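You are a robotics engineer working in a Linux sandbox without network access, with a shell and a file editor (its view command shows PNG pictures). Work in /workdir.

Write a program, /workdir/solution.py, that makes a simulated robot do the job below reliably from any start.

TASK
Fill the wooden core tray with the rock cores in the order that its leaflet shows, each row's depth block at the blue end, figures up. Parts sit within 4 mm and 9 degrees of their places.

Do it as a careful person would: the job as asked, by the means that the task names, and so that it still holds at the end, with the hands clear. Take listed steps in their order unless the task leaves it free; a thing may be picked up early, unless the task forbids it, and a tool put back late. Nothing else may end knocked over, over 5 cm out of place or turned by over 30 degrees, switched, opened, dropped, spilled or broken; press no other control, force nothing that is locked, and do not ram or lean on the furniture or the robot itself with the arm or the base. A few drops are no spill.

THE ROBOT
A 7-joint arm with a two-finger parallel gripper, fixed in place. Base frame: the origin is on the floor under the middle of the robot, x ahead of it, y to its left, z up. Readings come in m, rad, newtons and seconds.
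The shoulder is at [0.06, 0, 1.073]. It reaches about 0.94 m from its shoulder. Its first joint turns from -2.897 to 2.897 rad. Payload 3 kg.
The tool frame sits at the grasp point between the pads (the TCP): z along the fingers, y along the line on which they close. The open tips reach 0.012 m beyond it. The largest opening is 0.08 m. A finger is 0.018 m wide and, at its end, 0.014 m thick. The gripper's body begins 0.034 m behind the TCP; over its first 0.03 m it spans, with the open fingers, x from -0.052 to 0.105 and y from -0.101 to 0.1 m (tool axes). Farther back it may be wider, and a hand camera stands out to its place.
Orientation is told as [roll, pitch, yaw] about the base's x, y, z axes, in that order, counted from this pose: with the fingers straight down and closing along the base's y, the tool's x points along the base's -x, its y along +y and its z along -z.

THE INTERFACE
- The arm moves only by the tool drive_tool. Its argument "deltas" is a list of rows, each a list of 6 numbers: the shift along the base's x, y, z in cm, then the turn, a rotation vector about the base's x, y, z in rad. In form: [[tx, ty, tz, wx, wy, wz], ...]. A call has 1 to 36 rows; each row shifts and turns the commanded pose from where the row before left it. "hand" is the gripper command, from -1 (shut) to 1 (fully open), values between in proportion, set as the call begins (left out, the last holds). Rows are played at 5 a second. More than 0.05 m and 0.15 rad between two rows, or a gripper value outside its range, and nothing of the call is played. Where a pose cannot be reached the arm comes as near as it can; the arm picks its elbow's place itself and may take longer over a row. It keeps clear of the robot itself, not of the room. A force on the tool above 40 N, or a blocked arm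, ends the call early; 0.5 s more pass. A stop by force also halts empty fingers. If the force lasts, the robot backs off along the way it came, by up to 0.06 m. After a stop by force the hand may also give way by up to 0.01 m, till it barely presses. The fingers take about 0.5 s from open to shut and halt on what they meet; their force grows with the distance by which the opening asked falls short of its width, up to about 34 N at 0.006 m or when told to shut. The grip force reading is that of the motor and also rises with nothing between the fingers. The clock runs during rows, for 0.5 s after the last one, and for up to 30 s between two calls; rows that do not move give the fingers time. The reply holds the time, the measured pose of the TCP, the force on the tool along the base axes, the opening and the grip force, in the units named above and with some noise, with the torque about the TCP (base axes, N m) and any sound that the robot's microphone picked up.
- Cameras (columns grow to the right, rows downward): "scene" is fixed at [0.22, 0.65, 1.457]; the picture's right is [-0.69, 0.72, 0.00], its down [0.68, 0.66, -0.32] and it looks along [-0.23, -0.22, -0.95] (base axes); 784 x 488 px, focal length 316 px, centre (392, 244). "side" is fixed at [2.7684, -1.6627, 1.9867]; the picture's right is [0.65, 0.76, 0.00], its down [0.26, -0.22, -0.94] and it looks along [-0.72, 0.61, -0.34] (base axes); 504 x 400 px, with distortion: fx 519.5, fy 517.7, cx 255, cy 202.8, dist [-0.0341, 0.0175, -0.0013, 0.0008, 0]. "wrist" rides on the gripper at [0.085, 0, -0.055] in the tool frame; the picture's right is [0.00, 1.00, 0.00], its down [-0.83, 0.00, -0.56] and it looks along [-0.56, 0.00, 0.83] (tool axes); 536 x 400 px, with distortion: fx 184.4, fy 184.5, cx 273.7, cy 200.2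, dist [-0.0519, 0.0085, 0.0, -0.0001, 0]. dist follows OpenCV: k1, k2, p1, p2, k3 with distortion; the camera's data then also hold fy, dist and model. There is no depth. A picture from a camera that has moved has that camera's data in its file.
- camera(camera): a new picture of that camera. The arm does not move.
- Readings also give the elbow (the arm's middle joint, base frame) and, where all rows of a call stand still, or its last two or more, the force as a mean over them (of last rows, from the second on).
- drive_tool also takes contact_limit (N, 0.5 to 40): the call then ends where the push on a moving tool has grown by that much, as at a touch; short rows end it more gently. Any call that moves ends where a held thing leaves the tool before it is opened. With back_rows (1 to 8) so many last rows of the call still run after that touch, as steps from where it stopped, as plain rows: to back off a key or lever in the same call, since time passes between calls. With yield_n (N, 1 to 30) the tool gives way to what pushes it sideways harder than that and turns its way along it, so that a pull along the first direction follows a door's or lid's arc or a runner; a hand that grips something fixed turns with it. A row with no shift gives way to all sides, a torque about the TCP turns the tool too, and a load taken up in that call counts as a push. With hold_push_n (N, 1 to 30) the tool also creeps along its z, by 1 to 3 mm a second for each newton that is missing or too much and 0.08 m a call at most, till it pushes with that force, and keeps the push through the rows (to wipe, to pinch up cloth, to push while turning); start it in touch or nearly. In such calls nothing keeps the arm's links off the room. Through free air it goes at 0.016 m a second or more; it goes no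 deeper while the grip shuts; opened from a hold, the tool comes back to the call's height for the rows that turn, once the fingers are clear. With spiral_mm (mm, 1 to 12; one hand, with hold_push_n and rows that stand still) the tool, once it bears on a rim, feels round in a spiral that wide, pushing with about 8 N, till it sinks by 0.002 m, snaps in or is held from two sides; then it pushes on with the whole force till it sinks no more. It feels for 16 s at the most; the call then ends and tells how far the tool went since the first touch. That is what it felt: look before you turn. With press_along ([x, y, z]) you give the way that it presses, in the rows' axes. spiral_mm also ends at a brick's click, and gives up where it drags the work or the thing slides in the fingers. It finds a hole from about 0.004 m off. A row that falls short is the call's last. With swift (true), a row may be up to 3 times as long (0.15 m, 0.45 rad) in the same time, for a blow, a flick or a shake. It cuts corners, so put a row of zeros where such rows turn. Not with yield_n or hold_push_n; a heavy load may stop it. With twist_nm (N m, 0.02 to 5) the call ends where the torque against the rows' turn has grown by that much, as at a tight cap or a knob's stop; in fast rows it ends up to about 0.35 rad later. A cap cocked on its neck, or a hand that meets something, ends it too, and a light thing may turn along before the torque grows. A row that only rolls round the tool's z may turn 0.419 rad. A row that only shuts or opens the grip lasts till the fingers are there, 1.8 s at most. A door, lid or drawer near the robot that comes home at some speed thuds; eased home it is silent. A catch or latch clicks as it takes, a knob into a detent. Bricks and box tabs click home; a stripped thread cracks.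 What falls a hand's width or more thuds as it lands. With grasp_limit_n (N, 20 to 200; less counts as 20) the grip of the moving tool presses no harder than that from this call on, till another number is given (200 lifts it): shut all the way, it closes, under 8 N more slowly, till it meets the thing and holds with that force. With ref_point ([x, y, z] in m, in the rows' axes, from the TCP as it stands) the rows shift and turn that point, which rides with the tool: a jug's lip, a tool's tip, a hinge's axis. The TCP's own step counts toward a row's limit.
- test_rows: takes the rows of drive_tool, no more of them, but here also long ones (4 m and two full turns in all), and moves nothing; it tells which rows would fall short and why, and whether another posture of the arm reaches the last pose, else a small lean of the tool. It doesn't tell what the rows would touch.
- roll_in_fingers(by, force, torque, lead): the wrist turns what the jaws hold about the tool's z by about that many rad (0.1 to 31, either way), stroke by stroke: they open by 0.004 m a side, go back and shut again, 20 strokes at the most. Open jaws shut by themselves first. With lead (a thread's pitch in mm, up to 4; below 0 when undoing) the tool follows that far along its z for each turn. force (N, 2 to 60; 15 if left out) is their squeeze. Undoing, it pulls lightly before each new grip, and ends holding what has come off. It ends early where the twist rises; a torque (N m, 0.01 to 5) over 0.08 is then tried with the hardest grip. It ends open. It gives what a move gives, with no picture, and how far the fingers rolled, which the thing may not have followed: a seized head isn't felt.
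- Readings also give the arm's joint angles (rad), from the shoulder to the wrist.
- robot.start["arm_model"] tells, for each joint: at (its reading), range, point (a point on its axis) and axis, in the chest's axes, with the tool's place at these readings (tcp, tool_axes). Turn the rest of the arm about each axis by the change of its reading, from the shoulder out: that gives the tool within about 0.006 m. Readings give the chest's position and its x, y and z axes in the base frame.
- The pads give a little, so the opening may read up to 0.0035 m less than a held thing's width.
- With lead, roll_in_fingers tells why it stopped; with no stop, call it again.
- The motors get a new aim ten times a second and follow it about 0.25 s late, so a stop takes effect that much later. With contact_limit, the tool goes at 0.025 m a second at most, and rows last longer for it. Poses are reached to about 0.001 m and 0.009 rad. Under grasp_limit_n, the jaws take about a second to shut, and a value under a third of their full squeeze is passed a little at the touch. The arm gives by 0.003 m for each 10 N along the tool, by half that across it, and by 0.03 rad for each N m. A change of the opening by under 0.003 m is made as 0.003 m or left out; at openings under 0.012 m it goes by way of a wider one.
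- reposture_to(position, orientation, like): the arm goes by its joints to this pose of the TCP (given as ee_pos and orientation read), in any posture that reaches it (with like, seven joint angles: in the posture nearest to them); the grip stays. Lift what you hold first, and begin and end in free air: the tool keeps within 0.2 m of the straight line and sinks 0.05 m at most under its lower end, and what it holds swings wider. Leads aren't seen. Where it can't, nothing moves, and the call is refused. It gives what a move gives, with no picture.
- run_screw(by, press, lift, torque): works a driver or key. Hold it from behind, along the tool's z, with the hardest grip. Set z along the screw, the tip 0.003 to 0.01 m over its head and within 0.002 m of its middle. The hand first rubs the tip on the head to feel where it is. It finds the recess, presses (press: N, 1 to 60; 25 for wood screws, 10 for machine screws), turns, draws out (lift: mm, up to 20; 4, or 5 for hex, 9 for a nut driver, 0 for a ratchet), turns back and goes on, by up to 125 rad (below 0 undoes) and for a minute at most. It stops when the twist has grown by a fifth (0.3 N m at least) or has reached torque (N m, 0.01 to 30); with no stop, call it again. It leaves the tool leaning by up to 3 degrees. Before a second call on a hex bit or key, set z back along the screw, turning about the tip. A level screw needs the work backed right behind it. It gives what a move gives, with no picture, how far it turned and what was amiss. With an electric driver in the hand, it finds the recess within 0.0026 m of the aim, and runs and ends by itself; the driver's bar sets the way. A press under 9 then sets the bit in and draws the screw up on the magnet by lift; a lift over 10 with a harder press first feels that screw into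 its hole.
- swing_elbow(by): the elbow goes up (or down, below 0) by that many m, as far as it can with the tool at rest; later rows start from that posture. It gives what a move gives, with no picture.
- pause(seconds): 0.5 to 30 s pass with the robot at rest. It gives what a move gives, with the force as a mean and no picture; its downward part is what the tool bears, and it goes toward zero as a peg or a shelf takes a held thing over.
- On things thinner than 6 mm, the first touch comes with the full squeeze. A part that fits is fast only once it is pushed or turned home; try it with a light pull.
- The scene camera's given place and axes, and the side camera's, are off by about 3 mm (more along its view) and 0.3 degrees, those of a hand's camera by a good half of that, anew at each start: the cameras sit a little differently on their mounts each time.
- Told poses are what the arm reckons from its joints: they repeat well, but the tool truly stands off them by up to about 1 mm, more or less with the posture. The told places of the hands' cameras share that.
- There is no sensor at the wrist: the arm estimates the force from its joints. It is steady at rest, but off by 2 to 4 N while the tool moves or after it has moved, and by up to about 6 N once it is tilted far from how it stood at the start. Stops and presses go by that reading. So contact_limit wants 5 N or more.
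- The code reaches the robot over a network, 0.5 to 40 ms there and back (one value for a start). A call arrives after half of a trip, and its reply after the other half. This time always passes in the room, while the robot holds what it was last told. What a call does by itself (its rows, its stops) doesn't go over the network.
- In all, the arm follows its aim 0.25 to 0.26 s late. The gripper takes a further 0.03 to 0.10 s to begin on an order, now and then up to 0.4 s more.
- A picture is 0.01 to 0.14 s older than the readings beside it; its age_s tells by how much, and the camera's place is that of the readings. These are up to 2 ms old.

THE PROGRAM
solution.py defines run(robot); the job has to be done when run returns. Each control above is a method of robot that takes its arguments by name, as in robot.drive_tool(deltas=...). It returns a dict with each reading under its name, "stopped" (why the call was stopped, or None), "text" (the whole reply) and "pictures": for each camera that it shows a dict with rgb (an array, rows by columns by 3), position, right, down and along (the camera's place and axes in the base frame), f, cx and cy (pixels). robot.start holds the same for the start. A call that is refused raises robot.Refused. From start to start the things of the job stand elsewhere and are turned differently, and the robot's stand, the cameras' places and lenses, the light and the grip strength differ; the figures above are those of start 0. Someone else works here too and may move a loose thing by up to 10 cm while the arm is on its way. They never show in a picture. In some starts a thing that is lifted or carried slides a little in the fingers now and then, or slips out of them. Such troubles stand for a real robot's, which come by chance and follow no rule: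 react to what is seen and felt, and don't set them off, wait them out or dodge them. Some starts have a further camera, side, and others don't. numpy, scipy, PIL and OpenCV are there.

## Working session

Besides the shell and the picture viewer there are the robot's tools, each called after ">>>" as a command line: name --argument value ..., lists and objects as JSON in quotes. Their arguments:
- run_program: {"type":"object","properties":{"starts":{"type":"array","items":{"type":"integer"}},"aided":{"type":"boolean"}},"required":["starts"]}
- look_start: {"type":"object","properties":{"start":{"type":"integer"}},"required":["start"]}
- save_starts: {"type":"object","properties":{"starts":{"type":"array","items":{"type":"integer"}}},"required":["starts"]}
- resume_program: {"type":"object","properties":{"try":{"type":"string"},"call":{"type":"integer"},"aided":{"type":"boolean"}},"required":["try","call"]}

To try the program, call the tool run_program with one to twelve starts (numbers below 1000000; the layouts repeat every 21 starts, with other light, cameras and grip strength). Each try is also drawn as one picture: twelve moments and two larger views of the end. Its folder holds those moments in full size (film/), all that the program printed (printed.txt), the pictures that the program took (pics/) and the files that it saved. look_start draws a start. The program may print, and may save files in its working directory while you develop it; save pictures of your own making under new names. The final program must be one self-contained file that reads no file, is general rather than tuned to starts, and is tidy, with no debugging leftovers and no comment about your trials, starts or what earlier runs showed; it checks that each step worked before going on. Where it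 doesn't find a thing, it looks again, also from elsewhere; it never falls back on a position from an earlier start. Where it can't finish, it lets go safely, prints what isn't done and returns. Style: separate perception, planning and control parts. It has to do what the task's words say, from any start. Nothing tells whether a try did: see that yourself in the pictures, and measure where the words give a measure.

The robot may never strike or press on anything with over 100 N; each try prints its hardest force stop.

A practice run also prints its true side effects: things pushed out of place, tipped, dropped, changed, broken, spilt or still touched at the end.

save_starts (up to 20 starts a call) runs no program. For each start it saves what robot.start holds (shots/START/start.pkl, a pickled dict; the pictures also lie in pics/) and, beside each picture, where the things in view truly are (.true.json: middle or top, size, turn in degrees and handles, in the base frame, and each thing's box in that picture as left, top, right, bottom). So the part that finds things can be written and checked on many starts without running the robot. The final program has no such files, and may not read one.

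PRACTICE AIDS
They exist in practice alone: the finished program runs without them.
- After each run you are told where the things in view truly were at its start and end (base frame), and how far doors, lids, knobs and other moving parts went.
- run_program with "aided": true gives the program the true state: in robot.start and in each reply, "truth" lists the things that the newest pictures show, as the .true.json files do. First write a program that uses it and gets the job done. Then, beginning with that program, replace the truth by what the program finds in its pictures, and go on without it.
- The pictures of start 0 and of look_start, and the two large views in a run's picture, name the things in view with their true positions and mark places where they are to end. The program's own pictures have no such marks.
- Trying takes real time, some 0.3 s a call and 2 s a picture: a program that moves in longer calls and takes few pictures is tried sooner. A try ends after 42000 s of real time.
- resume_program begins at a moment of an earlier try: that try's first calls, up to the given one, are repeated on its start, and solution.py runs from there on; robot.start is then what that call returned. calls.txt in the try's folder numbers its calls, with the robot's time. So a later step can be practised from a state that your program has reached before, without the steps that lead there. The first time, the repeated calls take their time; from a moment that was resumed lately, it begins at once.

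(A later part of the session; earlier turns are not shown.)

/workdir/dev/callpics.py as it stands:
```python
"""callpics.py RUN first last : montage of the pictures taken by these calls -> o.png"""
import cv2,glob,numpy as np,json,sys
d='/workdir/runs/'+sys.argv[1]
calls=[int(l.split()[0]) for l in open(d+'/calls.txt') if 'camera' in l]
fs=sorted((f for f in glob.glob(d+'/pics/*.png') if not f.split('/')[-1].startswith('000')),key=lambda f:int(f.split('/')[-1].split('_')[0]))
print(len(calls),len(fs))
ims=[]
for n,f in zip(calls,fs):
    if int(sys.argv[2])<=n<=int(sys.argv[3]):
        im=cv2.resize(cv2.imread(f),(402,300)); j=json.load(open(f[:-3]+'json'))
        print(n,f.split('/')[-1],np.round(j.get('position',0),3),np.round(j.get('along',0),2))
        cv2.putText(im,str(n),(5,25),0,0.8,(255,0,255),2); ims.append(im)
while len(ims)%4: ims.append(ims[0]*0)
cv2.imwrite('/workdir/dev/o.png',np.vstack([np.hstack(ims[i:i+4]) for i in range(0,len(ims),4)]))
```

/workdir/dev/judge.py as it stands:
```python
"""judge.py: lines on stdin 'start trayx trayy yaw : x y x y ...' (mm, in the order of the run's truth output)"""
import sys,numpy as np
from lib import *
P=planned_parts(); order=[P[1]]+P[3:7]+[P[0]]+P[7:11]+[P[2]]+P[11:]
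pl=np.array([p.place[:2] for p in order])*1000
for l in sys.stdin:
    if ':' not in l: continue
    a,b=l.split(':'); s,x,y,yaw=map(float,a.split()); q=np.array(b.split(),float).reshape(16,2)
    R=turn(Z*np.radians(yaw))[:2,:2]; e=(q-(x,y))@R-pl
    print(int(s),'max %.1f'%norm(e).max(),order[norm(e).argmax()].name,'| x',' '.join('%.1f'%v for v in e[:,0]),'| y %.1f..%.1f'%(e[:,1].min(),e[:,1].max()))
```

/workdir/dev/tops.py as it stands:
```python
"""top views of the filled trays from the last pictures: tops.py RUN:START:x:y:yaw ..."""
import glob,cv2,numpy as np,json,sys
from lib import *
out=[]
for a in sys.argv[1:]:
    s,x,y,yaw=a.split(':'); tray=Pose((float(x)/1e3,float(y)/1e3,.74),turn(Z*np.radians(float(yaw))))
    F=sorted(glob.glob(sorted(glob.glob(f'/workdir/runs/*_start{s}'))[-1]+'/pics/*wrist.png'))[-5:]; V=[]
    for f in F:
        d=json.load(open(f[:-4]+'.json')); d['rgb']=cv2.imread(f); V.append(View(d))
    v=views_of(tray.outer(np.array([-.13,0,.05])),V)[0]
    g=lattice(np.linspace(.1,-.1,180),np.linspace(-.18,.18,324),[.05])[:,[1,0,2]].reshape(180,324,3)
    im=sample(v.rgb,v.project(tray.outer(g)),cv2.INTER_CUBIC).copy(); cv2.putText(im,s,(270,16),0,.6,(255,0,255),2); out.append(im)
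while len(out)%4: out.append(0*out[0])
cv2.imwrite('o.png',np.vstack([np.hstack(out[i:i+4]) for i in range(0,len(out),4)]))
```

>>> run_program --starts '[216,217,218,219,220,221,222]'

```text
start 216: the program ran to its end; ended at 923 s after 548 calls; force stops 0; side effects: none; picture: runs/034_start216/film.png
truly, at the start (base frame, m): red depth block middle [0.385, 0.333, 0.759], turned -124.0 degrees; long sandstone core middle [0.164, 0.626, 0.766], turned -47.0 degrees; short sandstone core middle [0.823, -0.094, 0.758], turned -115.0 degrees; medium sandstone core middle [0.341, 0.643, 0.766], turned -47.0 degrees; medium limestone core middle [0.29, 0.595, 0.766], turned -47.0 degrees; yellow depth block middle [0.386, 0.233, 0.759], turned -127.0 degrees; short limestone core middle [0.246, 0.364, 0.758], turned 80.0 degrees; long limestone core middle [0.709, 0.054, 0.766], turned -36.0 degrees; short schist core middle [0.214, 0.675, 0.766], turned -47.0 degrees; long schist core middle [0.558, 0.077, 0.766], turned -37.0 degrees; white depth block middle [0.348, 0.263, 0.759], turned -173.0 degrees; long basalt core middle [0.84, 0.244, 0.758], turned 126.0 degrees; short basalt core middle [0.212, 0.523, 0.766], turned 134.0 degrees; short granite core middle [0.62, 0.118, 0.766], turned -36.0 degrees; long granite core middle [0.064, 0.513, 0.758], turned 123.0 degrees; gneiss core middle [0.265, 0.723, 0.766], turned -47.0 degrees
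truly, at the end (base frame, m): red depth block middle [0.426, 0.552, 0.774], turned 45.0 degrees; long sandstone core middle [0.466, 0.512, 0.773], turned -45.0 degrees; short sandstone core middle [0.517, 0.463, 0.773], turned -45.0 degrees; medium sandstone core middle [0.554, 0.423, 0.773], turned -45.0 degrees; medium limestone core middle [0.603, 0.375, 0.773], turned -44.0 degrees; yellow depth block middle [0.387, 0.512, 0.774], turned -134.0 degrees; short limestone core middle [0.41, 0.488, 0.773], turned 135.0 degrees; long limestone core middle [0.462, 0.436, 0.773], turned -45.0 degrees; short schist core middle [0.515, 0.385, 0.773], turned -45.0 degrees; long schist core middle [0.562, 0.339, 0.773], turned -45.0 degrees; white depth block middle [0.347, 0.474, 0.774], turned -135.0 degrees; long basalt core middle [0.377, 0.441, 0.773], turned 135.0 degrees; short basalt core middle [0.417, 0.402, 0.773], turned 135.0 degrees; short granite core middle [0.445, 0.373, 0.773], turned -45.0 degrees; long granite core middle [0.486, 0.332, 0.773], turned 135.0 degrees; gneiss core middle [0.532, 0.289, 0.773], turned -45.0 degrees
Setback: the red depth block left the fingers.
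Setback: the red depth block left the fingers.
Setback: the 72 mm limestone core left the fingers.
Setback: the 48 mm limestone core left the fingers.
Setback: the 48 mm schist core left the fingers.
Setback: the 72 mm granite core left the fingers.
All depth blocks and cores are in their places.

start 217: the program ran to its end; ended at 590 s after 330 calls; force stops 0; side effects: none; picture: runs/034_start217/film.png
truly, at the start (base frame, m): red depth block middle [0.359, 0.125, 0.759], turned -104.0 degrees; long sandstone core middle [0.434, 0.482, 0.766], turned -90.0 degrees; short sandstone core middle [0.341, -0.238, 0.758], turned -128.0 degrees; medium sandstone core middle [0.693, 0.403, 0.758], turned -61.0 degrees; medium limestone core middle [0.504, 0.373, 0.766], turned -90.0 degrees; yellow depth block middle [0.314, 0.272, 0.759], turned 154.0 degrees; short limestone core middle [0.316, 0.41, 0.763], turned 8.0 degrees; long limestone core middle [0.512, -0.32, 0.766], turned -104.0 degrees; short schist core middle [0.541, 0.54, 0.766], turned 67.0 degrees; long schist core middle [0.344, -0.063, 0.758], turned 126.0 degrees; white depth block middle [0.383, 0.248, 0.759], turned -168.0 degrees; long basalt core middle [0.607, -0.23, 0.766], turned -104.0 degrees; short basalt core middle [0.434, 0.372, 0.766], turned -90.0 degrees; short granite core middle [0.539, -0.213, 0.766], turned -104.0 degrees; long granite core middle [0.364, 0.482, 0.766], turned -90.0 degrees; gneiss core middle [0.774, 0.46, 0.758], turned 50.0 degrees
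truly, at the end (base frame, m): red depth block middle [0.591, 0.24, 0.774], turned 178.0 degrees; long sandstone core middle [0.591, 0.182, 0.773], turned -90.0 degrees; short sandstone core middle [0.591, 0.114, 0.773], turned -90.0 degrees; medium sandstone core middle [0.591, 0.058, 0.773], turned 90.0 degrees; medium limestone core middle [0.592, -0.011, 0.773], turned -90.0 degrees; yellow depth block middle [0.536, 0.239, 0.774], turned -179.0 degrees; short limestone core middle [0.536, 0.206, 0.773], turned -91.0 degrees; long limestone core middle [0.535, 0.132, 0.773], turned -90.0 degrees; short schist core middle [0.535, 0.059, 0.773], turned 90.0 degrees; long schist core middle [0.535, -0.007, 0.773], turned 90.0 degrees; white depth block middle [0.48, 0.241, 0.774], turned -180.0 degrees; long basalt core middle [0.479, 0.195, 0.773], turned -90.0 degrees; short basalt core middle [0.478, 0.14, 0.773], turned -90.0 degrees; short granite core middle [0.479, 0.099, 0.773], turned -90.0 degrees; long granite core middle [0.479, 0.041, 0.773], turned -90.0 degrees; gneiss core middle [0.482, -0.022, 0.773], turned 90.0 degrees
Setback: the 96 mm limestone core left the fingers.
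All depth blocks and cores are in their places.

start 218: the program ran to its end; ended at 548 s after 311 calls; force stops 0; side effects: none; picture: runs/034_start218/film.png
truly, at the start (base frame, m): red depth block middle [0.385, 0.162, 0.759], turned -20.0 degrees; long sandstone core middle [0.11, 0.687, 0.766], turned -59.0 degrees; short sandstone core middle [0.486, 0.025, 0.758], turned 14.0 degrees; medium sandstone core middle [0.287, 0.664, 0.766], turned -59.0 degrees; medium limestone core middle [0.234, 0.616, 0.766], turned -58.0 degrees; yellow depth block middle [0.315, 0.312, 0.759], turned 154.0 degrees; short limestone core middle [0.247, 0.371, 0.758], turned -122.0 degrees; long limestone core middle [0.682, 0.12, 0.766], turned -65.0 degrees; short schist core middle [0.171, 0.723, 0.766], turned -59.0 degrees; long schist core middle [0.447, 0.184, 0.758], turned -85.0 degrees; white depth block middle [0.347, 0.209, 0.759], turned 71.0 degrees; long basalt core middle [0.769, 0.235, 0.763], turned -142.0 degrees; short basalt core middle [0.151, 0.38, 0.758], turned 132.0 degrees; short granite core middle [0.635, 0.22, 0.766], turned -65.0 degrees; long granite core middle [0.05, 0.651, 0.766], turned -59.0 degrees; gneiss core middle [0.231, 0.758, 0.766], turned -59.0 degrees
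truly, at the end (base frame, m): red depth block middle [0.354, 0.551, 0.774], turned 45.0 degrees; long sandstone core middle [0.395, 0.512, 0.773], turned -45.0 degrees; short sandstone core middle [0.444, 0.462, 0.773], turned 135.0 degrees; medium sandstone core middle [0.482, 0.424, 0.773], turned -45.0 degrees; medium limestone core middle [0.533, 0.375, 0.773], turned -45.0 degrees; yellow depth block middle [0.314, 0.513, 0.774], turned -136.0 degrees; short limestone core middle [0.339, 0.488, 0.773], turned -45.0 degrees; long limestone core middle [0.391, 0.437, 0.773], turned -45.0 degrees; short schist core middle [0.444, 0.384, 0.773], turned -45.0 degrees; long schist core middle [0.489, 0.337, 0.773], turned -44.0 degrees; white depth block middle [0.276, 0.472, 0.774], turned 45.0 degrees; long basalt core middle [0.306, 0.441, 0.773], turned -45.0 degrees; short basalt core middle [0.345, 0.402, 0.773], turned 135.0 degrees; short granite core middle [0.375, 0.374, 0.773], turned -45.0 degrees; long granite core middle [0.415, 0.332, 0.773], turned -45.0 degrees; gneiss core middle [0.461, 0.288, 0.773], turned -45.0 degrees
All depth blocks and cores are in their places.

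start 219: the program ran to its end; ended at 605 s after 333 calls; force stops 0; side effects: none; picture: runs/034_start219/film.png
truly, at the start (base frame, m): red depth block middle [0.476, -0.144, 0.759], turned 84.0 degrees; long sandstone core middle [0.593, 0.49, 0.758], turned 139.0 degrees; short sandstone core middle [0.468, -0.436, 0.758], turned -26.0 degrees; medium sandstone core middle [0.776, 0.266, 0.763], turned -160.0 degrees; medium limestone core middle [0.647, 0.251, 0.766], turned -88.0 degrees; yellow depth block middle [0.52, 0.123, 0.759], turned -83.0 degrees; short limestone core middle [0.508, 0.245, 0.766], turned -88.0 degrees; long limestone core middle [0.685, -0.407, 0.766], turned -62.0 degrees; short schist core middle [0.643, 0.361, 0.766], turned -88.0 degrees; long schist core middle [0.572, -0.343, 0.766], turned -62.0 degrees; white depth block middle [0.478, 0.031, 0.759], turned 106.0 degrees; long basalt core middle [0.696, -0.277, 0.766], turned -62.0 degrees; short basalt core middle [0.577, 0.248, 0.766], turned -88.0 degrees; short granite core middle [0.634, -0.31, 0.766], turned -62.0 degrees; long granite core middle [0.503, 0.355, 0.766], turned -88.0 degrees; gneiss core middle [0.859, 0.366, 0.758], turned 157.0 degrees
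truly, at the end (base frame, m): red depth block middle [0.741, 0.139, 0.774], turned -180.0 degrees; long sandstone core middle [0.741, 0.081, 0.773], turned 90.0 degrees; short sandstone core middle [0.741, 0.012, 0.773], turned 90.0 degrees; medium sandstone core middle [0.741, -0.042, 0.773], turned -90.0 degrees; medium limestone core middle [0.741, -0.112, 0.773], turned -90.0 degrees; yellow depth block middle [0.685, 0.139, 0.774], turned 0.0 degrees; short limestone core middle [0.686, 0.105, 0.773], turned -90.0 degrees; long limestone core middle [0.685, 0.032, 0.773], turned -90.0 degrees; short schist core middle [0.685, -0.041, 0.773], turned -89.0 degrees; long schist core middle [0.685, -0.107, 0.773], turned -90.0 degrees; white depth block middle [0.63, 0.139, 0.774], turned -179.0 degrees; long basalt core middle [0.629, 0.095, 0.773], turned -90.0 degrees; short basalt core middle [0.629, 0.04, 0.773], turned -90.0 degrees; short granite core middle [0.629, 0.0, 0.773], turned -90.0 degrees; long granite core middle [0.63, -0.058, 0.773], turned -90.0 degrees; gneiss core middle [0.629, -0.121, 0.773], turned 90.0 degrees
All depth blocks and cores are in their places.

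start 220: the program ran to its end; ended at 550 s after 312 calls; force stops 0; side effects: none; picture: runs/034_start220/film.png
truly, at the start (base frame, m): red depth block middle [0.384, 0.131, 0.759], turned -11.0 degrees; long sandstone core middle [0.484, 0.622, 0.758], turned -173.0 degrees; short sandstone core middle [0.338, -0.238, 0.758], turned 121.0 degrees; medium sandstone core middle [0.681, 0.255, 0.758], turned -72.0 degrees; medium limestone core middle [0.509, 0.409, 0.766], turned -88.0 degrees; yellow depth block middle [0.348, 0.282, 0.759], turned 146.0 degrees; short limestone core middle [0.369, 0.405, 0.766], turned -88.0 degrees; long limestone core middle [0.558, -0.341, 0.758], turned 14.0 degrees; short schist core middle [0.505, 0.519, 0.766], turned -88.0 degrees; long schist core middle [0.462, -0.154, 0.766], turned -75.0 degrees; white depth block middle [0.355, 0.054, 0.759], turned -93.0 degrees; long basalt core middle [0.597, -0.118, 0.766], turned -75.0 degrees; short basalt core middle [0.439, 0.407, 0.766], turned -88.0 degrees; short granite core middle [0.53, -0.136, 0.766], turned -75.0 degrees; long granite core middle [0.365, 0.515, 0.766], turned -88.0 degrees; gneiss core middle [0.688, 0.416, 0.758], turned 39.0 degrees
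truly, at the end (base frame, m): red depth block middle [0.59, 0.289, 0.774], turned 0.0 degrees; long sandstone core middle [0.592, 0.233, 0.773], turned 90.0 degrees; short sandstone core middle [0.591, 0.163, 0.773], turned -90.0 degrees; medium sandstone core middle [0.591, 0.108, 0.773], turned -90.0 degrees; medium limestone core middle [0.591, 0.039, 0.773], turned -90.0 degrees; yellow depth block middle [0.536, 0.289, 0.774], turned 178.0 degrees; short limestone core middle [0.535, 0.255, 0.773], turned -90.0 degrees; long limestone core middle [0.538, 0.182, 0.773], turned 90.0 degrees; short schist core middle [0.536, 0.108, 0.773], turned -90.0 degrees; long schist core middle [0.535, 0.043, 0.773], turned -90.0 degrees; white depth block middle [0.48, 0.29, 0.774], turned 180.0 degrees; long basalt core middle [0.479, 0.245, 0.773], turned -91.0 degrees; short basalt core middle [0.48, 0.189, 0.773], turned -90.0 degrees; short granite core middle [0.479, 0.149, 0.773], turned -90.0 degrees; long granite core middle [0.479, 0.092, 0.773], turned -90.0 degrees; gneiss core middle [0.48, 0.029, 0.773], turned 90.0 degrees
All depth blocks and cores are in their places.

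start 221: the program ran to its end; ended at 539 s after 312 calls; force stops 0; side effects: none; picture: runs/034_start221/film.png
truly, at the start (base frame, m): red depth block middle [0.385, 0.019, 0.759], turned -143.0 degrees; long sandstone core middle [0.495, 0.47, 0.766], turned -90.0 degrees; short sandstone core middle [0.415, -0.246, 0.758], turned 100.0 degrees; medium sandstone core middle [0.635, 0.36, 0.766], turned -90.0 degrees; medium limestone core middle [0.565, 0.36, 0.766], turned -90.0 degrees; yellow depth block middle [0.353, 0.198, 0.759], turned -22.0 degrees; short limestone core middle [0.425, 0.36, 0.766], turned -90.0 degrees; long limestone core middle [0.571, -0.286, 0.766], turned -103.0 degrees; short schist core middle [0.598, 0.572, 0.758], turned -148.0 degrees; long schist core middle [0.536, -0.126, 0.766], turned 77.0 degrees; white depth block middle [0.413, 0.173, 0.759], turned -76.0 degrees; long basalt core middle [0.663, -0.195, 0.766], turned -103.0 degrees; short basalt core middle [0.495, 0.36, 0.766], turned -90.0 degrees; short granite core middle [0.595, -0.179, 0.766], turned -103.0 degrees; long granite core middle [0.425, 0.47, 0.766], turned -90.0 degrees; gneiss core middle [0.744, 0.485, 0.758], turned 106.0 degrees
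truly, at the end (base frame, m): red depth block middle [0.641, 0.239, 0.774], turned 180.0 degrees; long sandstone core middle [0.64, 0.181, 0.773], turned -90.0 degrees; short sandstone core middle [0.642, 0.112, 0.773], turned 90.0 degrees; medium sandstone core middle [0.641, 0.058, 0.773], turned -90.0 degrees; medium limestone core middle [0.641, -0.011, 0.773], turned -90.0 degrees; yellow depth block middle [0.584, 0.239, 0.774], turned 1.0 degrees; short limestone core middle [0.585, 0.205, 0.773], turned -90.0 degrees; long limestone core middle [0.585, 0.132, 0.773], turned -90.0 degrees; short schist core middle [0.586, 0.058, 0.773], turned -90.0 degrees; long schist core middle [0.586, -0.008, 0.773], turned 90.0 degrees; white depth block middle [0.53, 0.239, 0.774], turned 0.0 degrees; long basalt core middle [0.529, 0.194, 0.773], turned -90.0 degrees; short basalt core middle [0.53, 0.139, 0.773], turned -90.0 degrees; short granite core middle [0.53, 0.099, 0.773], turned -90.0 degrees; long granite core middle [0.53, 0.042, 0.773], turned -90.0 degrees; gneiss core middle [0.531, -0.022, 0.773], turned 90.0 degrees
All depth blocks and cores are in their places.

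start 222: the program ran to its end; ended at 612 s after 344 calls; force stops 0; side effects: none; picture: runs/034_start222/film.png
truly, at the start (base frame, m): red depth block middle [0.395, -0.149, 0.759], turned 131.0 degrees; long sandstone core middle [0.416, 0.349, 0.766], turned -92.0 degrees; short sandstone core middle [0.371, -0.44, 0.758], turned -68.0 degrees; medium sandstone core middle [0.618, 0.284, 0.762], turned -4.0 degrees; medium limestone core middle [0.483, 0.237, 0.766], turned -92.0 degrees; yellow depth block middle [0.324, 0.022, 0.759], turned 75.0 degrees; short limestone core middle [0.39, 0.107, 0.758], turned 128.0 degrees; long limestone core middle [0.525, -0.564, 0.758], turned 179.0 degrees; short schist core middle [0.486, 0.347, 0.766], turned -92.0 degrees; long schist core middle [0.463, -0.327, 0.766], turned -91.0 degrees; white depth block middle [0.378, -0.086, 0.759], turned -117.0 degrees; long basalt core middle [0.603, -0.329, 0.766], turned -91.0 degrees; short basalt core middle [0.411, 0.2, 0.766], turned -92.0 degrees; short granite core middle [0.533, -0.328, 0.766], turned -91.0 degrees; long granite core middle [0.346, 0.351, 0.766], turned -92.0 degrees; gneiss core middle [0.556, 0.345, 0.766], turned -92.0 degrees
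truly, at the end (base frame, m): red depth block middle [0.59, 0.089, 0.774], turned 180.0 degrees; long sandstone core middle [0.591, 0.033, 0.773], turned -90.0 degrees; short sandstone core middle [0.591, -0.036, 0.773], turned 90.0 degrees; medium sandstone core middle [0.592, -0.091, 0.773], turned -90.0 degrees; medium limestone core middle [0.591, -0.162, 0.773], turned -90.0 degrees; yellow depth block middle [0.534, 0.088, 0.774], turned 0.0 degrees; short limestone core middle [0.535, 0.055, 0.773], turned 90.0 degrees; long limestone core middle [0.537, -0.018, 0.773], turned -90.0 degrees; short schist core middle [0.535, -0.092, 0.773], turned -90.0 degrees; long schist core middle [0.535, -0.156, 0.773], turned -90.0 degrees; white depth block middle [0.479, 0.09, 0.774], turned -2.0 degrees; long basalt core middle [0.48, 0.045, 0.773], turned -90.0 degrees; short basalt core middle [0.48, -0.01, 0.773], turned -90.0 degrees; short granite core middle [0.48, -0.051, 0.773], turned -89.0 degrees; long granite core middle [0.48, -0.109, 0.773], turned -90.0 degrees; gneiss core middle [0.48, -0.171, 0.773], turned -90.0 degrees
Setback: the 72 mm limestone core left the fingers.
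All depth blocks and cores are in their places.
```

```bash
cd /workdir/dev && python3 judge.py <<'E'
216 484.4 413.7 -45 : 426 552 466 512 517 463 554 423 603 375 387 512 410 488 462 436 515 385 562 339 347 474 377 441 417 402 445 373 486 332 532 289
217 535 100 -90 : 591 240 591 182 591 114 591 58 592 -11 536 239 536 206 535 132 535 59 535 -7 480 241 479 195 478 140 479 99 479 41 482 -22
218 413.7 413.7 -45 : 354 551 395 512 444 462 482 424 533 375 314 513 339 488 391 437 444 384 489 337 276 472 306 441 345 402 375 374 415 332 461 288
219 685 0 -90 : 741 139 741 81 741 12 741 -42 741 -112 685 139 686 105 685 32 685 -41 685 -107 630 139 629 95 629 40 629 0 630 -58 629 -121
220 535 150 -90 : 590 289 592 233 591 163 591 108 591 39 536 289 535 255 538 182 536 108 535 43 480 290 479 245 480 189 479 149 479 92 480 29
221 585 100 -90 : 641 239 640 181 642 112 641 58 641 -11 584 239 585 205 585 132 586 58 586 -8 530 239 529 194 530 139 530 99 530 42 531 -22
222 535 -50 -90 : 590 89 591 33 591 -36 592 -91 591 -162 534 88 535 55 537 -18 535 -92 535 -156 479 90 480 45 480 -10 480 -51 480 -109 480 -171
E
```

```text
216 max 2.9 40 mm sandstone core | x 0.2 -1.4 0.2 0.5 -1.1 1.0 -0.5 -0.6 -0.7 -0.6 -0.2 -0.1 0.3 -0.8 -0.2 -0.7 | y -1.6..2.9
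217 max 2.4 72 mm limestone core | x -0.7 -0.8 -2.0 -0.2 -1.3 0.3 -1.3 -1.0 -1.7 -1.3 -1.4 0.1 -0.3 -0.7 -0.1 -0.6 | y -2.0..2.0
218 max 2.1 72 mm limestone core | x 0.0 -1.6 -0.7 -1.2 -0.6 -1.4 -0.7 -1.5 -0.2 -0.9 1.0 -0.3 -0.6 -1.0 -0.5 -0.2 | y -1.9..2.0
219 max 2.0 40 mm granite core | x 0.3 0.2 0.0 -0.2 -0.3 0.3 -0.3 -1.0 -1.7 -1.3 0.6 0.1 -0.3 -1.7 -1.1 -1.6 | y -1.0..1.0
220 max 3.2 96 mm limestone core | x 0.3 -1.8 -1.0 -0.2 -1.3 0.3 -0.3 -1.0 -0.7 -1.3 -0.4 0.1 0.7 -0.7 -1.1 -1.6 | y -1.0..3.0
221 max 2.0 40 mm sandstone core | x 0.3 0.2 0.0 -0.2 -1.3 0.3 -0.3 -1.0 -0.7 -0.3 0.6 1.1 0.7 -0.7 -1.1 -0.6 | y -1.0..2.0
222 max 2.3 80 mm schist core | x 0.3 -1.8 -2.0 -1.2 -0.3 1.3 -0.3 -1.0 -0.7 -2.3 -0.4 0.1 -0.3 -0.7 -0.1 -1.6 | y -1.0..2.0
```

>>> run_program --starts '[223,224,225,226,227,228,229]'

```text
start 223: the program ran to its end; ended at 845 s after 460 calls; force stops 0; side effects: none; picture: runs/035_start223/film.png
truly, at the start (base frame, m): red depth block middle [0.29, 0.262, 0.759], turned -139.0 degrees; long sandstone core middle [0.056, 0.731, 0.766], turned -55.0 degrees; short sandstone core middle [0.437, 0.039, 0.758], turned 171.0 degrees; medium sandstone core middle [0.234, 0.721, 0.766], turned -55.0 degrees; medium limestone core middle [0.177, 0.681, 0.766], turned -55.0 degrees; yellow depth block middle [0.239, 0.319, 0.759], turned -14.0 degrees; short limestone core middle [0.031, 0.546, 0.762], turned -132.0 degrees; long limestone core middle [0.612, 0.136, 0.766], turned -68.0 degrees; short schist core middle [0.114, 0.771, 0.766], turned -55.0 degrees; long schist core middle [0.369, 0.165, 0.758], turned -91.0 degrees; white depth block middle [0.341, 0.212, 0.759], turned 84.0 degrees; long basalt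 core middle [0.635, 0.265, 0.766], turned -68.0 degrees; short basalt core middle [0.083, 0.387, 0.758], turned -169.0 degrees; short granite core middle [0.57, 0.238, 0.766], turned -68.0 degrees; long granite core middle [-0.001, 0.691, 0.766], turned -55.0 degrees; gneiss core middle [0.171, 0.812, 0.766], turned -55.0 degrees
truly, at the end (base frame, m): red depth block middle [0.284, 0.552, 0.774], turned -134.0 degrees; long sandstone core middle [0.325, 0.511, 0.773], turned -45.0 degrees; short sandstone core middle [0.373, 0.462, 0.773], turned -45.0 degrees; medium sandstone core middle [0.412, 0.424, 0.773], turned -44.0 degrees; medium limestone core middle [0.462, 0.375, 0.773], turned -45.0 degrees; yellow depth block middle [0.245, 0.511, 0.774], turned 44.0 degrees; short limestone core middle [0.269, 0.487, 0.773], turned 134.0 degrees; long limestone core middle [0.321, 0.435, 0.773], turned -45.0 degrees; short schist core middle [0.372, 0.384, 0.773], turned -45.0 degrees; long schist core middle [0.419, 0.337, 0.773], turned -45.0 degrees; white depth block middle [0.206, 0.473, 0.774], turned -135.0 degrees; long basalt core middle [0.236, 0.441, 0.773], turned -45.0 degrees; short basalt core middle [0.275, 0.402, 0.773], turned 135.0 degrees; short granite core middle [0.305, 0.373, 0.773], turned -45.0 degrees; long granite core middle [0.345, 0.333, 0.773], turned -45.0 degrees; gneiss core middle [0.39, 0.288, 0.773], turned -45.0 degrees
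Setback: the red depth block left the fingers.
Setback: the red depth block left the fingers.
Setback: the hand met something on its way to the red depth block.
Setback: the hand met something on its way to the red depth block.
Setback: the hand met something on its way to the red depth block.
Setback: the hand met something on its way to the red depth block.
Setback: the hand met something on its way to the red depth block.
Setback: the hand met something on its way to the red depth block.
All depth blocks and cores are in their places.

start 224: the program ran to its end; ended at 813 s after 417 calls; force stops 0; side effects: none; picture: runs/035_start224/film.png
truly, at the start (base frame, m): red depth block middle [0.332, -0.236, 0.759], turned -156.0 degrees; long sandstone core middle [0.719, -0.029, 0.766], turned -138.0 degrees; short sandstone core middle [0.128, -0.376, 0.758], turned 118.0 degrees; medium sandstone core middle [0.732, -0.207, 0.766], turned -138.0 degrees; medium limestone core middle [0.685, -0.155, 0.766], turned -138.0 degrees; yellow depth block middle [0.405, -0.112, 0.759], turned -112.0 degrees; short limestone core middle [0.464, -0.049, 0.758], turned 52.0 degrees; long limestone core middle [0.151, -0.592, 0.766], turned -134.0 degrees; short schist core middle [0.766, -0.081, 0.766], turned -138.0 degrees; long schist core middle [0.212, -0.341, 0.758], turned 144.0 degrees; white depth block middle [0.423, -0.206, 0.759], turned -174.0 degrees; long basalt core middle [0.278, -0.561, 0.766], turned -134.0 degrees; short basalt core middle [0.638, -0.104, 0.766], turned -138.0 degrees; short granite core middle [0.228, -0.512, 0.766], turned -134.0 degrees; long granite core middle [0.728, 0.219, 0.758], turned -1.0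 degrees; gneiss core middle [0.857, -0.173, 0.762], turned -71.0 degrees
truly, at the end (base frame, m): red depth block middle [0.621, -0.283, 0.774], turned 135.0 degrees; long sandstone core middle [0.582, -0.323, 0.773], turned -135.0 degrees; short sandstone core middle [0.533, -0.373, 0.773], turned -135.0 degrees; medium sandstone core middle [0.495, -0.412, 0.773], turned -135.0 degrees; medium limestone core middle [0.444, -0.462, 0.773], turned -136.0 degrees; yellow depth block middle [0.584, -0.243, 0.774], turned -45.0 degrees; short limestone core middle [0.558, -0.268, 0.773], turned 45.0 degrees; long limestone core middle [0.507, -0.32, 0.773], turned -135.0 degrees; short schist core middle [0.455, -0.371, 0.773], turned -135.0 degrees; long schist core middle [0.407, -0.419, 0.773], turned -135.0 degrees; white depth block middle [0.543, -0.205, 0.774], turned 135.0 degrees; long basalt core middle [0.511, -0.236, 0.773], turned -135.0 degrees; short basalt core middle [0.473, -0.275, 0.773], turned -135.0 degrees; short granite core middle [0.444, -0.303, 0.773], turned -135.0 degrees; long granite core middle [0.406, -0.347, 0.773], turned 45.0 degrees; gneiss core middle [0.359, -0.391, 0.773], turned -135.0 degrees
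All depth blocks and cores are in their places.

start 225: the program ran to its end; ended at 619 s after 337 calls; force stops 0; side effects: none; picture: runs/035_start225/film.png
truly, at the start (base frame, m): red depth block middle [0.399, 0.257, 0.759], turned 141.0 degrees; long sandstone core middle [0.074, 0.674, 0.766], turned -51.0 degrees; short sandstone core middle [0.438, 0.087, 0.758], turned 172.0 degrees; medium sandstone core middle [0.252, 0.677, 0.766], turned -51.0 degrees; medium limestone core middle [0.198, 0.633, 0.766], turned -51.0 degrees; yellow depth block middle [0.173, 0.463, 0.759], turned -165.0 degrees; short limestone core middle [0.194, 0.364, 0.758], turned 117.0 degrees; long limestone core middle [0.73, 0.14, 0.766], turned -18.0 degrees; short schist core middle [0.129, 0.719, 0.766], turned -51.0 degrees; long schist core middle [0.513, -0.006, 0.758], turned 149.0 degrees; white depth block middle [0.243, 0.407, 0.759], turned 112.0 degrees; long basalt core middle [0.646, 0.24, 0.766], turned -18.0 degrees; short basalt core middle [0.144, 0.589, 0.766], turned -51.0 degrees; short granite core middle [0.625, 0.174, 0.766], turned -18.0 degrees; long granite core middle [-0.062, 0.573, 0.758], turned 119.0 degrees; gneiss core middle [0.294, 0.847, 0.758], turned -43.0 degrees
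truly, at the end (base frame, m): red depth block middle [0.355, 0.551, 0.774], turned -135.0 degrees; long sandstone core middle [0.396, 0.51, 0.773], turned -45.0 degrees; short sandstone core middle [0.446, 0.462, 0.773], turned -45.0 degrees; medium sandstone core middle [0.483, 0.425, 0.773], turned -45.0 degrees; medium limestone core middle [0.533, 0.374, 0.773], turned -45.0 degrees; yellow depth block middle [0.315, 0.512, 0.774], turned -136.0 degrees; short limestone core middle [0.339, 0.488, 0.773], turned 135.0 degrees; long limestone core middle [0.391, 0.437, 0.773], turned -45.0 degrees; short schist core middle [0.443, 0.384, 0.773], turned -45.0 degrees; long schist core middle [0.492, 0.339, 0.773], turned 135.0 degrees; white depth block middle [0.277, 0.473, 0.774], turned 43.0 degrees; long basalt core middle [0.307, 0.441, 0.773], turned -45.0 degrees; short basalt core middle [0.346, 0.401, 0.773], turned -45.0 degrees; short granite core middle [0.375, 0.372, 0.773], turned -45.0 degrees; long granite core middle [0.416, 0.333, 0.773], turned 135.0 degrees; gneiss core middle [0.462, 0.289, 0.773], turned 135.0 degrees
All depth blocks and cores are in their places.

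start 226: the program ran to its end; ended at 555 s after 312 calls; force stops 0; side effects: none; picture: runs/035_start226/film.png
truly, at the start (base frame, m): red depth block middle [0.315, 0.258, 0.759], turned 136.0 degrees; long sandstone core middle [0.088, 0.612, 0.766], turned -45.0 degrees; short sandstone core middle [0.477, 0.056, 0.758], turned -35.0 degrees; medium sandstone core middle [0.409, 0.67, 0.758], turned -42.0 degrees; medium limestone core middle [0.216, 0.583, 0.766], turned -45.0 degrees; yellow depth block middle [0.193, 0.372, 0.759], turned 12.0 degrees; short limestone core middle [0.045, 0.477, 0.758], turned -30.0 degrees; long limestone core middle [0.878, 0.08, 0.758], turned -130.0 degrees; short schist core middle [0.093, 0.775, 0.758], turned 49.0 degrees; long schist core middle [0.565, 0.146, 0.766], turned -26.0 degrees; white depth block middle [0.242, 0.409, 0.759], turned -74.0 degrees; long basalt core middle [0.626, 0.272, 0.766], turned -26.0 degrees; short basalt core middle [0.166, 0.534, 0.766], turned -45.0 degrees; short granite core middle [0.595, 0.209, 0.766], turned -26.0 degrees; long granite core middle [0.039, 0.562, 0.766], turned -45.0 degrees; gneiss core middle [0.315, 0.754, 0.758], turned 106.0 degrees
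truly, at the end (base frame, m): red depth block middle [0.355, 0.552, 0.774], turned -137.0 degrees; long sandstone core middle [0.395, 0.511, 0.773], turned -45.0 degrees; short sandstone core middle [0.443, 0.462, 0.773], turned -45.0 degrees; medium sandstone core middle [0.482, 0.425, 0.773], turned -45.0 degrees; medium limestone core middle [0.532, 0.373, 0.773], turned -45.0 degrees; yellow depth block middle [0.315, 0.512, 0.774], turned 46.0 degrees; short limestone core middle [0.339, 0.488, 0.773], turned -46.0 degrees; long limestone core middle [0.393, 0.437, 0.773], turned -45.0 degrees; short schist core middle [0.443, 0.383, 0.773], turned -45.0 degrees; long schist core middle [0.489, 0.338, 0.773], turned -45.0 degrees; white depth block middle [0.276, 0.473, 0.774], turned 46.0 degrees; long basalt core middle [0.307, 0.441, 0.773], turned -45.0 degrees; short basalt core middle [0.346, 0.403, 0.773], turned -45.0 degrees; short granite core middle [0.375, 0.373, 0.773], turned -45.0 degrees; long granite core middle [0.415, 0.332, 0.773], turned -45.0 degrees; gneiss core middle [0.459, 0.287, 0.773], turned 135.0 degrees
All depth blocks and cores are in their places.

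start 227: the program ran to its end; ended at 558 s after 311 calls; force stops 0; side effects: none; picture: runs/035_start227/film.png
truly, at the start (base frame, m): red depth block middle [0.459, 0.08, 0.759], turned 27.0 degrees; long sandstone core middle [0.088, 0.541, 0.766], turned -45.0 degrees; short sandstone core middle [0.566, -0.052, 0.758], turned 123.0 degrees; medium sandstone core middle [0.409, 0.576, 0.758], turned 84.0 degrees; medium limestone core middle [0.216, 0.513, 0.766], turned -45.0 degrees; yellow depth block middle [0.264, 0.262, 0.759], turned -163.0 degrees; short limestone core middle [0.217, 0.356, 0.758], turned -46.0 degrees; long limestone core middle [0.685, 0.08, 0.766], turned -42.0 degrees; short schist core middle [0.138, 0.59, 0.766], turned -45.0 degrees; long schist core middle [0.415, 0.123, 0.758], turned -149.0 degrees; white depth block middle [0.323, 0.186, 0.759], turned -109.0 degrees; long basalt core middle [0.65, 0.206, 0.766], turned -42.0 degrees; short basalt core middle [0.166, 0.463, 0.766], turned -45.0 degrees; short granite core middle [0.603, 0.154, 0.766], turned -42.0 degrees; long granite core middle [0.105, 0.335, 0.758], turned 129.0 degrees; gneiss core middle [0.268, 0.643, 0.758], turned -40.0 degrees
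truly, at the end (base frame, m): red depth block middle [0.355, 0.479, 0.774], turned 45.0 degrees; long sandstone core middle [0.396, 0.44, 0.773], turned -45.0 degrees; short sandstone core middle [0.444, 0.392, 0.773], turned 135.0 degrees; medium sandstone core middle [0.482, 0.353, 0.773], turned 136.0 degrees; medium limestone core middle [0.533, 0.303, 0.773], turned -45.0 degrees; yellow depth block middle [0.316, 0.441, 0.774], turned -133.0 degrees; short limestone core middle [0.339, 0.417, 0.773], turned -43.0 degrees; long limestone core middle [0.391, 0.366, 0.773], turned -45.0 degrees; short schist core middle [0.443, 0.314, 0.773], turned -45.0 degrees; long schist core middle [0.49, 0.268, 0.773], turned -45.0 degrees; white depth block middle [0.275, 0.402, 0.774], turned -136.0 degrees; long basalt core middle [0.307, 0.371, 0.773], turned -45.0 degrees; short basalt core middle [0.346, 0.332, 0.773], turned -44.0 degrees; short granite core middle [0.375, 0.302, 0.773], turned -45.0 degrees; long granite core middle [0.415, 0.262, 0.773], turned 135.0 degrees; gneiss core middle [0.461, 0.218, 0.773], turned -44.0 degrees
All depth blocks and cores are in their places.

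start 228: the program ran to its end; ended at 592 s after 332 calls; force stops 0; side effects: none; picture: runs/035_start228/film.png
truly, at the start (base frame, m): red depth block middle [0.436, -0.128, 0.759], turned 18.0 degrees; long sandstone core middle [0.462, 0.305, 0.766], turned -91.0 degrees; short sandstone core middle [0.391, -0.24, 0.758], turned 11.0 degrees; medium sandstone core middle [0.725, 0.33, 0.758], turned 171.0 degrees; medium limestone core middle [0.53, 0.194, 0.766], turned -91.0 degrees; yellow depth block middle [0.42, 0.033, 0.759], turned -40.0 degrees; short limestone core middle [0.39, 0.196, 0.766], turned -91.0 degrees; long limestone core middle [0.514, -0.454, 0.766], turned -108.0 degrees; short schist core middle [0.518, 0.433, 0.758], turned 42.0 degrees; long schist core middle [0.394, -0.201, 0.758], turned -179.0 degrees; white depth block middle [0.414, -0.065, 0.759], turned -16.0 degrees; long basalt core middle [0.614, -0.372, 0.766], turned -108.0 degrees; short basalt core middle [0.46, 0.195, 0.766], turned -91.0 degrees; short granite core middle [0.548, -0.35, 0.766], turned -108.0 degrees; long granite core middle [0.442, 0.471, 0.758], turned -81.0 degrees; gneiss core middle [0.602, 0.303, 0.766], turned -91.0 degrees
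truly, at the end (base frame, m): red depth block middle [0.641, 0.089, 0.774], turned -1.0 degrees; long sandstone core middle [0.642, 0.03, 0.773], turned -90.0 degrees; short sandstone core middle [0.641, -0.038, 0.773], turned 90.0 degrees; medium sandstone core middle [0.641, -0.091, 0.773], turned 90.0 degrees; medium limestone core middle [0.641, -0.162, 0.773], turned -89.0 degrees; yellow depth block middle [0.586, 0.088, 0.774], turned 0.0 degrees; short limestone core middle [0.585, 0.055, 0.773], turned -90.0 degrees; long limestone core middle [0.585, -0.017, 0.773], turned -90.0 degrees; short schist core middle [0.587, -0.092, 0.773], turned 90.0 degrees; long schist core middle [0.585, -0.157, 0.773], turned -90.0 degrees; white depth block middle [0.529, 0.09, 0.774], turned 1.0 degrees; long basalt core middle [0.529, 0.045, 0.773], turned -90.0 degrees; short basalt core middle [0.53, -0.01, 0.773], turned -90.0 degrees; short granite core middle [0.529, -0.05, 0.773], turned -90.0 degrees; long granite core middle [0.53, -0.108, 0.773], turned -90.0 degrees; gneiss core middle [0.529, -0.171, 0.773], turned -90.0 degrees
All depth blocks and cores are in their places.

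start 229: the program ran to its end; ended at 678 s after 385 calls; force stops 0; side effects: none; picture: runs/035_start229/film.png
truly, at the start (base frame, m): red depth block middle [0.548, -0.001, 0.759], turned 89.0 degrees; long sandstone core middle [0.609, 0.422, 0.766], turned -84.0 degrees; short sandstone core middle [0.476, -0.218, 0.758], turned -86.0 degrees; medium sandstone core middle [0.76, 0.326, 0.766], turned -84.0 degrees; medium limestone core middle [0.69, 0.319, 0.766], turned -84.0 degrees; yellow depth block middle [0.559, 0.056, 0.759], turned -164.0 degrees; short limestone core middle [0.462, 0.306, 0.758], turned -124.0 degrees; long limestone core middle [0.668, -0.317, 0.766], turned -93.0 degrees; short schist core middle [0.679, 0.429, 0.766], turned -84.0 degrees; long schist core middle [0.493, -0.086, 0.758], turned 57.0 degrees; white depth block middle [0.492, 0.132, 0.759], turned -137.0 degrees; long basalt core middle [0.745, -0.211, 0.766], turned -93.0 degrees; short basalt core middle [0.581, 0.327, 0.766], turned -85.0 degrees; short granite core middle [0.675, -0.207, 0.766], turned -93.0 degrees; long granite core middle [0.54, 0.415, 0.766], turned -84.0 degrees; gneiss core middle [0.8, 0.493, 0.762], turned -170.0 degrees
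truly, at the end (base frame, m): red depth block middle [0.741, 0.189, 0.774], turned 180.0 degrees; long sandstone core middle [0.741, 0.131, 0.773], turned -90.0 degrees; short sandstone core middle [0.741, 0.063, 0.773], turned -91.0 degrees; medium sandstone core middle [0.741, 0.009, 0.773], turned -90.0 degrees; medium limestone core middle [0.741, -0.063, 0.773], turned -90.0 degrees; yellow depth block middle [0.684, 0.189, 0.774], turned -180.0 degrees; short limestone core middle [0.685, 0.154, 0.773], turned -90.0 degrees; long limestone core middle [0.685, 0.082, 0.773], turned -90.0 degrees; short schist core middle [0.685, 0.008, 0.773], turned -90.0 degrees; long schist core middle [0.685, -0.057, 0.773], turned 90.0 degrees; white depth block middle [0.629, 0.189, 0.774], turned -180.0 degrees; long basalt core middle [0.628, 0.145, 0.773], turned -90.0 degrees; short basalt core middle [0.629, 0.089, 0.773], turned -90.0 degrees; short granite core middle [0.628, 0.048, 0.773], turned -90.0 degrees; long granite core middle [0.629, -0.009, 0.773], turned -90.0 degrees; gneiss core middle [0.63, -0.072, 0.773], turned 90.0 degrees
Setback: the 65 mm sandstone core left the fingers.
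Setback: the 65 mm sandstone core left the fingers.
All depth blocks and cores are in their places.
```

```bash
cd /workdir/dev; python3 judge.py <<'E'
223 343 413.7 -45 : 284 552 325 511 373 462 412 424 462 375 245 511 269 487 321 435 372 384 419 337 206 473 236 441 275 402 305 373 345 333 390 288
224 484.4 -343 -135 : 621 -283 582 -323 533 -373 495 -412 444 -462 584 -243 558 -268 507 -320 455 -371 407 -419 543 -205 511 -236 473 -275 444 -303 406 -347 359 -391
225 413.7 413.7 -45 : 355 551 396 510 446 462 483 425 533 374 315 512 339 488 391 437 443 384 492 339 277 473 307 441 346 401 375 372 416 333 462 289
226 413.7 413.7 -45 : 355 552 395 511 443 462 482 425 532 373 315 512 339 488 393 437 443 383 489 338 276 473 307 441 346 403 375 373 415 332 459 287
227 413.7 343 -45 : 355 479 396 440 444 392 482 353 533 303 316 441 339 417 391 366 443 314 490 268 275 402 307 371 346 332 375 302 415 262 461 218
228 585 -50 -90 : 641 89 642 30 641 -38 641 -91 641 -162 586 88 585 55 585 -17 587 -92 585 -157 529 90 529 45 530 -10 529 -50 530 -108 529 -171
229 685 50 -90 : 741 189 741 131 741 63 741 9 741 -63 684 189 685 154 685 82 685 8 685 -57 629 189 628 145 629 89 628 48 629 -9 630 -72
E
python3 tops.py 216:484.4:413.7:-45 217:535:100:-90 218:413.7:413.7:-45 219:685:0:-90 220:535:150:-90 221:585:100:-90 222:535:-50:-90 223:343:413.7:-45 224:484.4:-343:-135 225:413.7:413.7:-45 226:413.7:413.7:-45 227:413.7:343:-45 228:585:-50:-90 229:685:50:-90; cp o.png o1.png; python3 callpics.py 035_start223 50 125 | cut -c1-64 | tail -n +2 | awk '{printf "%s ",$1}'; python3 -c "
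import cv2; im=cv2.imread('/workdir/dev/o.png'); cv2.imwrite('/workdir/dev/o.png',cv2.resize(im,None,fx=.8,fy=.8,interpolation=cv2.INTER_AREA))"
```

```text
223 max 2.0 72 mm limestone core | x -0.2 -0.4 -0.9 -0.7 -0.8 1.2 0.5 0.4 -1.2 -0.4 0.8 0.2 -0.1 0.2 -0.7 -0.5 | y -1.4..1.8
224 max 2.5 72 mm granite core | x 0.3 -2.0 -1.2 -0.9 0.4 -1.8 -0.4 -1.2 -2.1 0.1 0.6 0.7 -0.3 -1.4 -0.9 0.0 | y -1.9..2.4
225 max 2.5 80 mm schist core | x 0.7 0.6 0.7 -1.2 0.1 0.0 -0.7 -1.5 -0.9 -0.1 1.0 0.4 0.8 0.4 -0.5 -0.2 | y -1.9..2.5
226 max 2.7 52 mm gneiss core | x 0.0 -0.9 -1.4 -1.9 0.1 0.0 -0.7 -0.1 -0.2 -1.6 0.3 0.4 -0.6 -0.3 -0.5 -0.9 | y -2.6..1.8
227 max 1.7 red depth block | x 1.7 0.1 -1.2 -0.9 0.3 1.0 -0.5 -1.3 -1.4 -1.3 -0.2 -0.1 -0.4 -0.1 -0.9 -0.7 | y -1.4..1.1
228 max 2.3 95 mm sandstone core | x 0.3 1.2 0.0 -1.2 -0.3 1.3 -0.3 -2.0 -0.7 -1.3 -0.4 0.1 -0.3 -1.7 -1.1 -1.6 | y -1.0..2.0
229 max 2.0 40 mm granite core | x 0.3 0.2 -1.0 -1.2 0.7 0.3 0.7 -1.0 -0.7 -1.3 0.6 0.1 0.7 0.3 -0.1 -0.6 | y -2.0..1.0
55 57 59 61 63 70 72 74 76 78 83 85 87 89 91 96 98 100 102 104 107 112 114 116 118 120 122 
```

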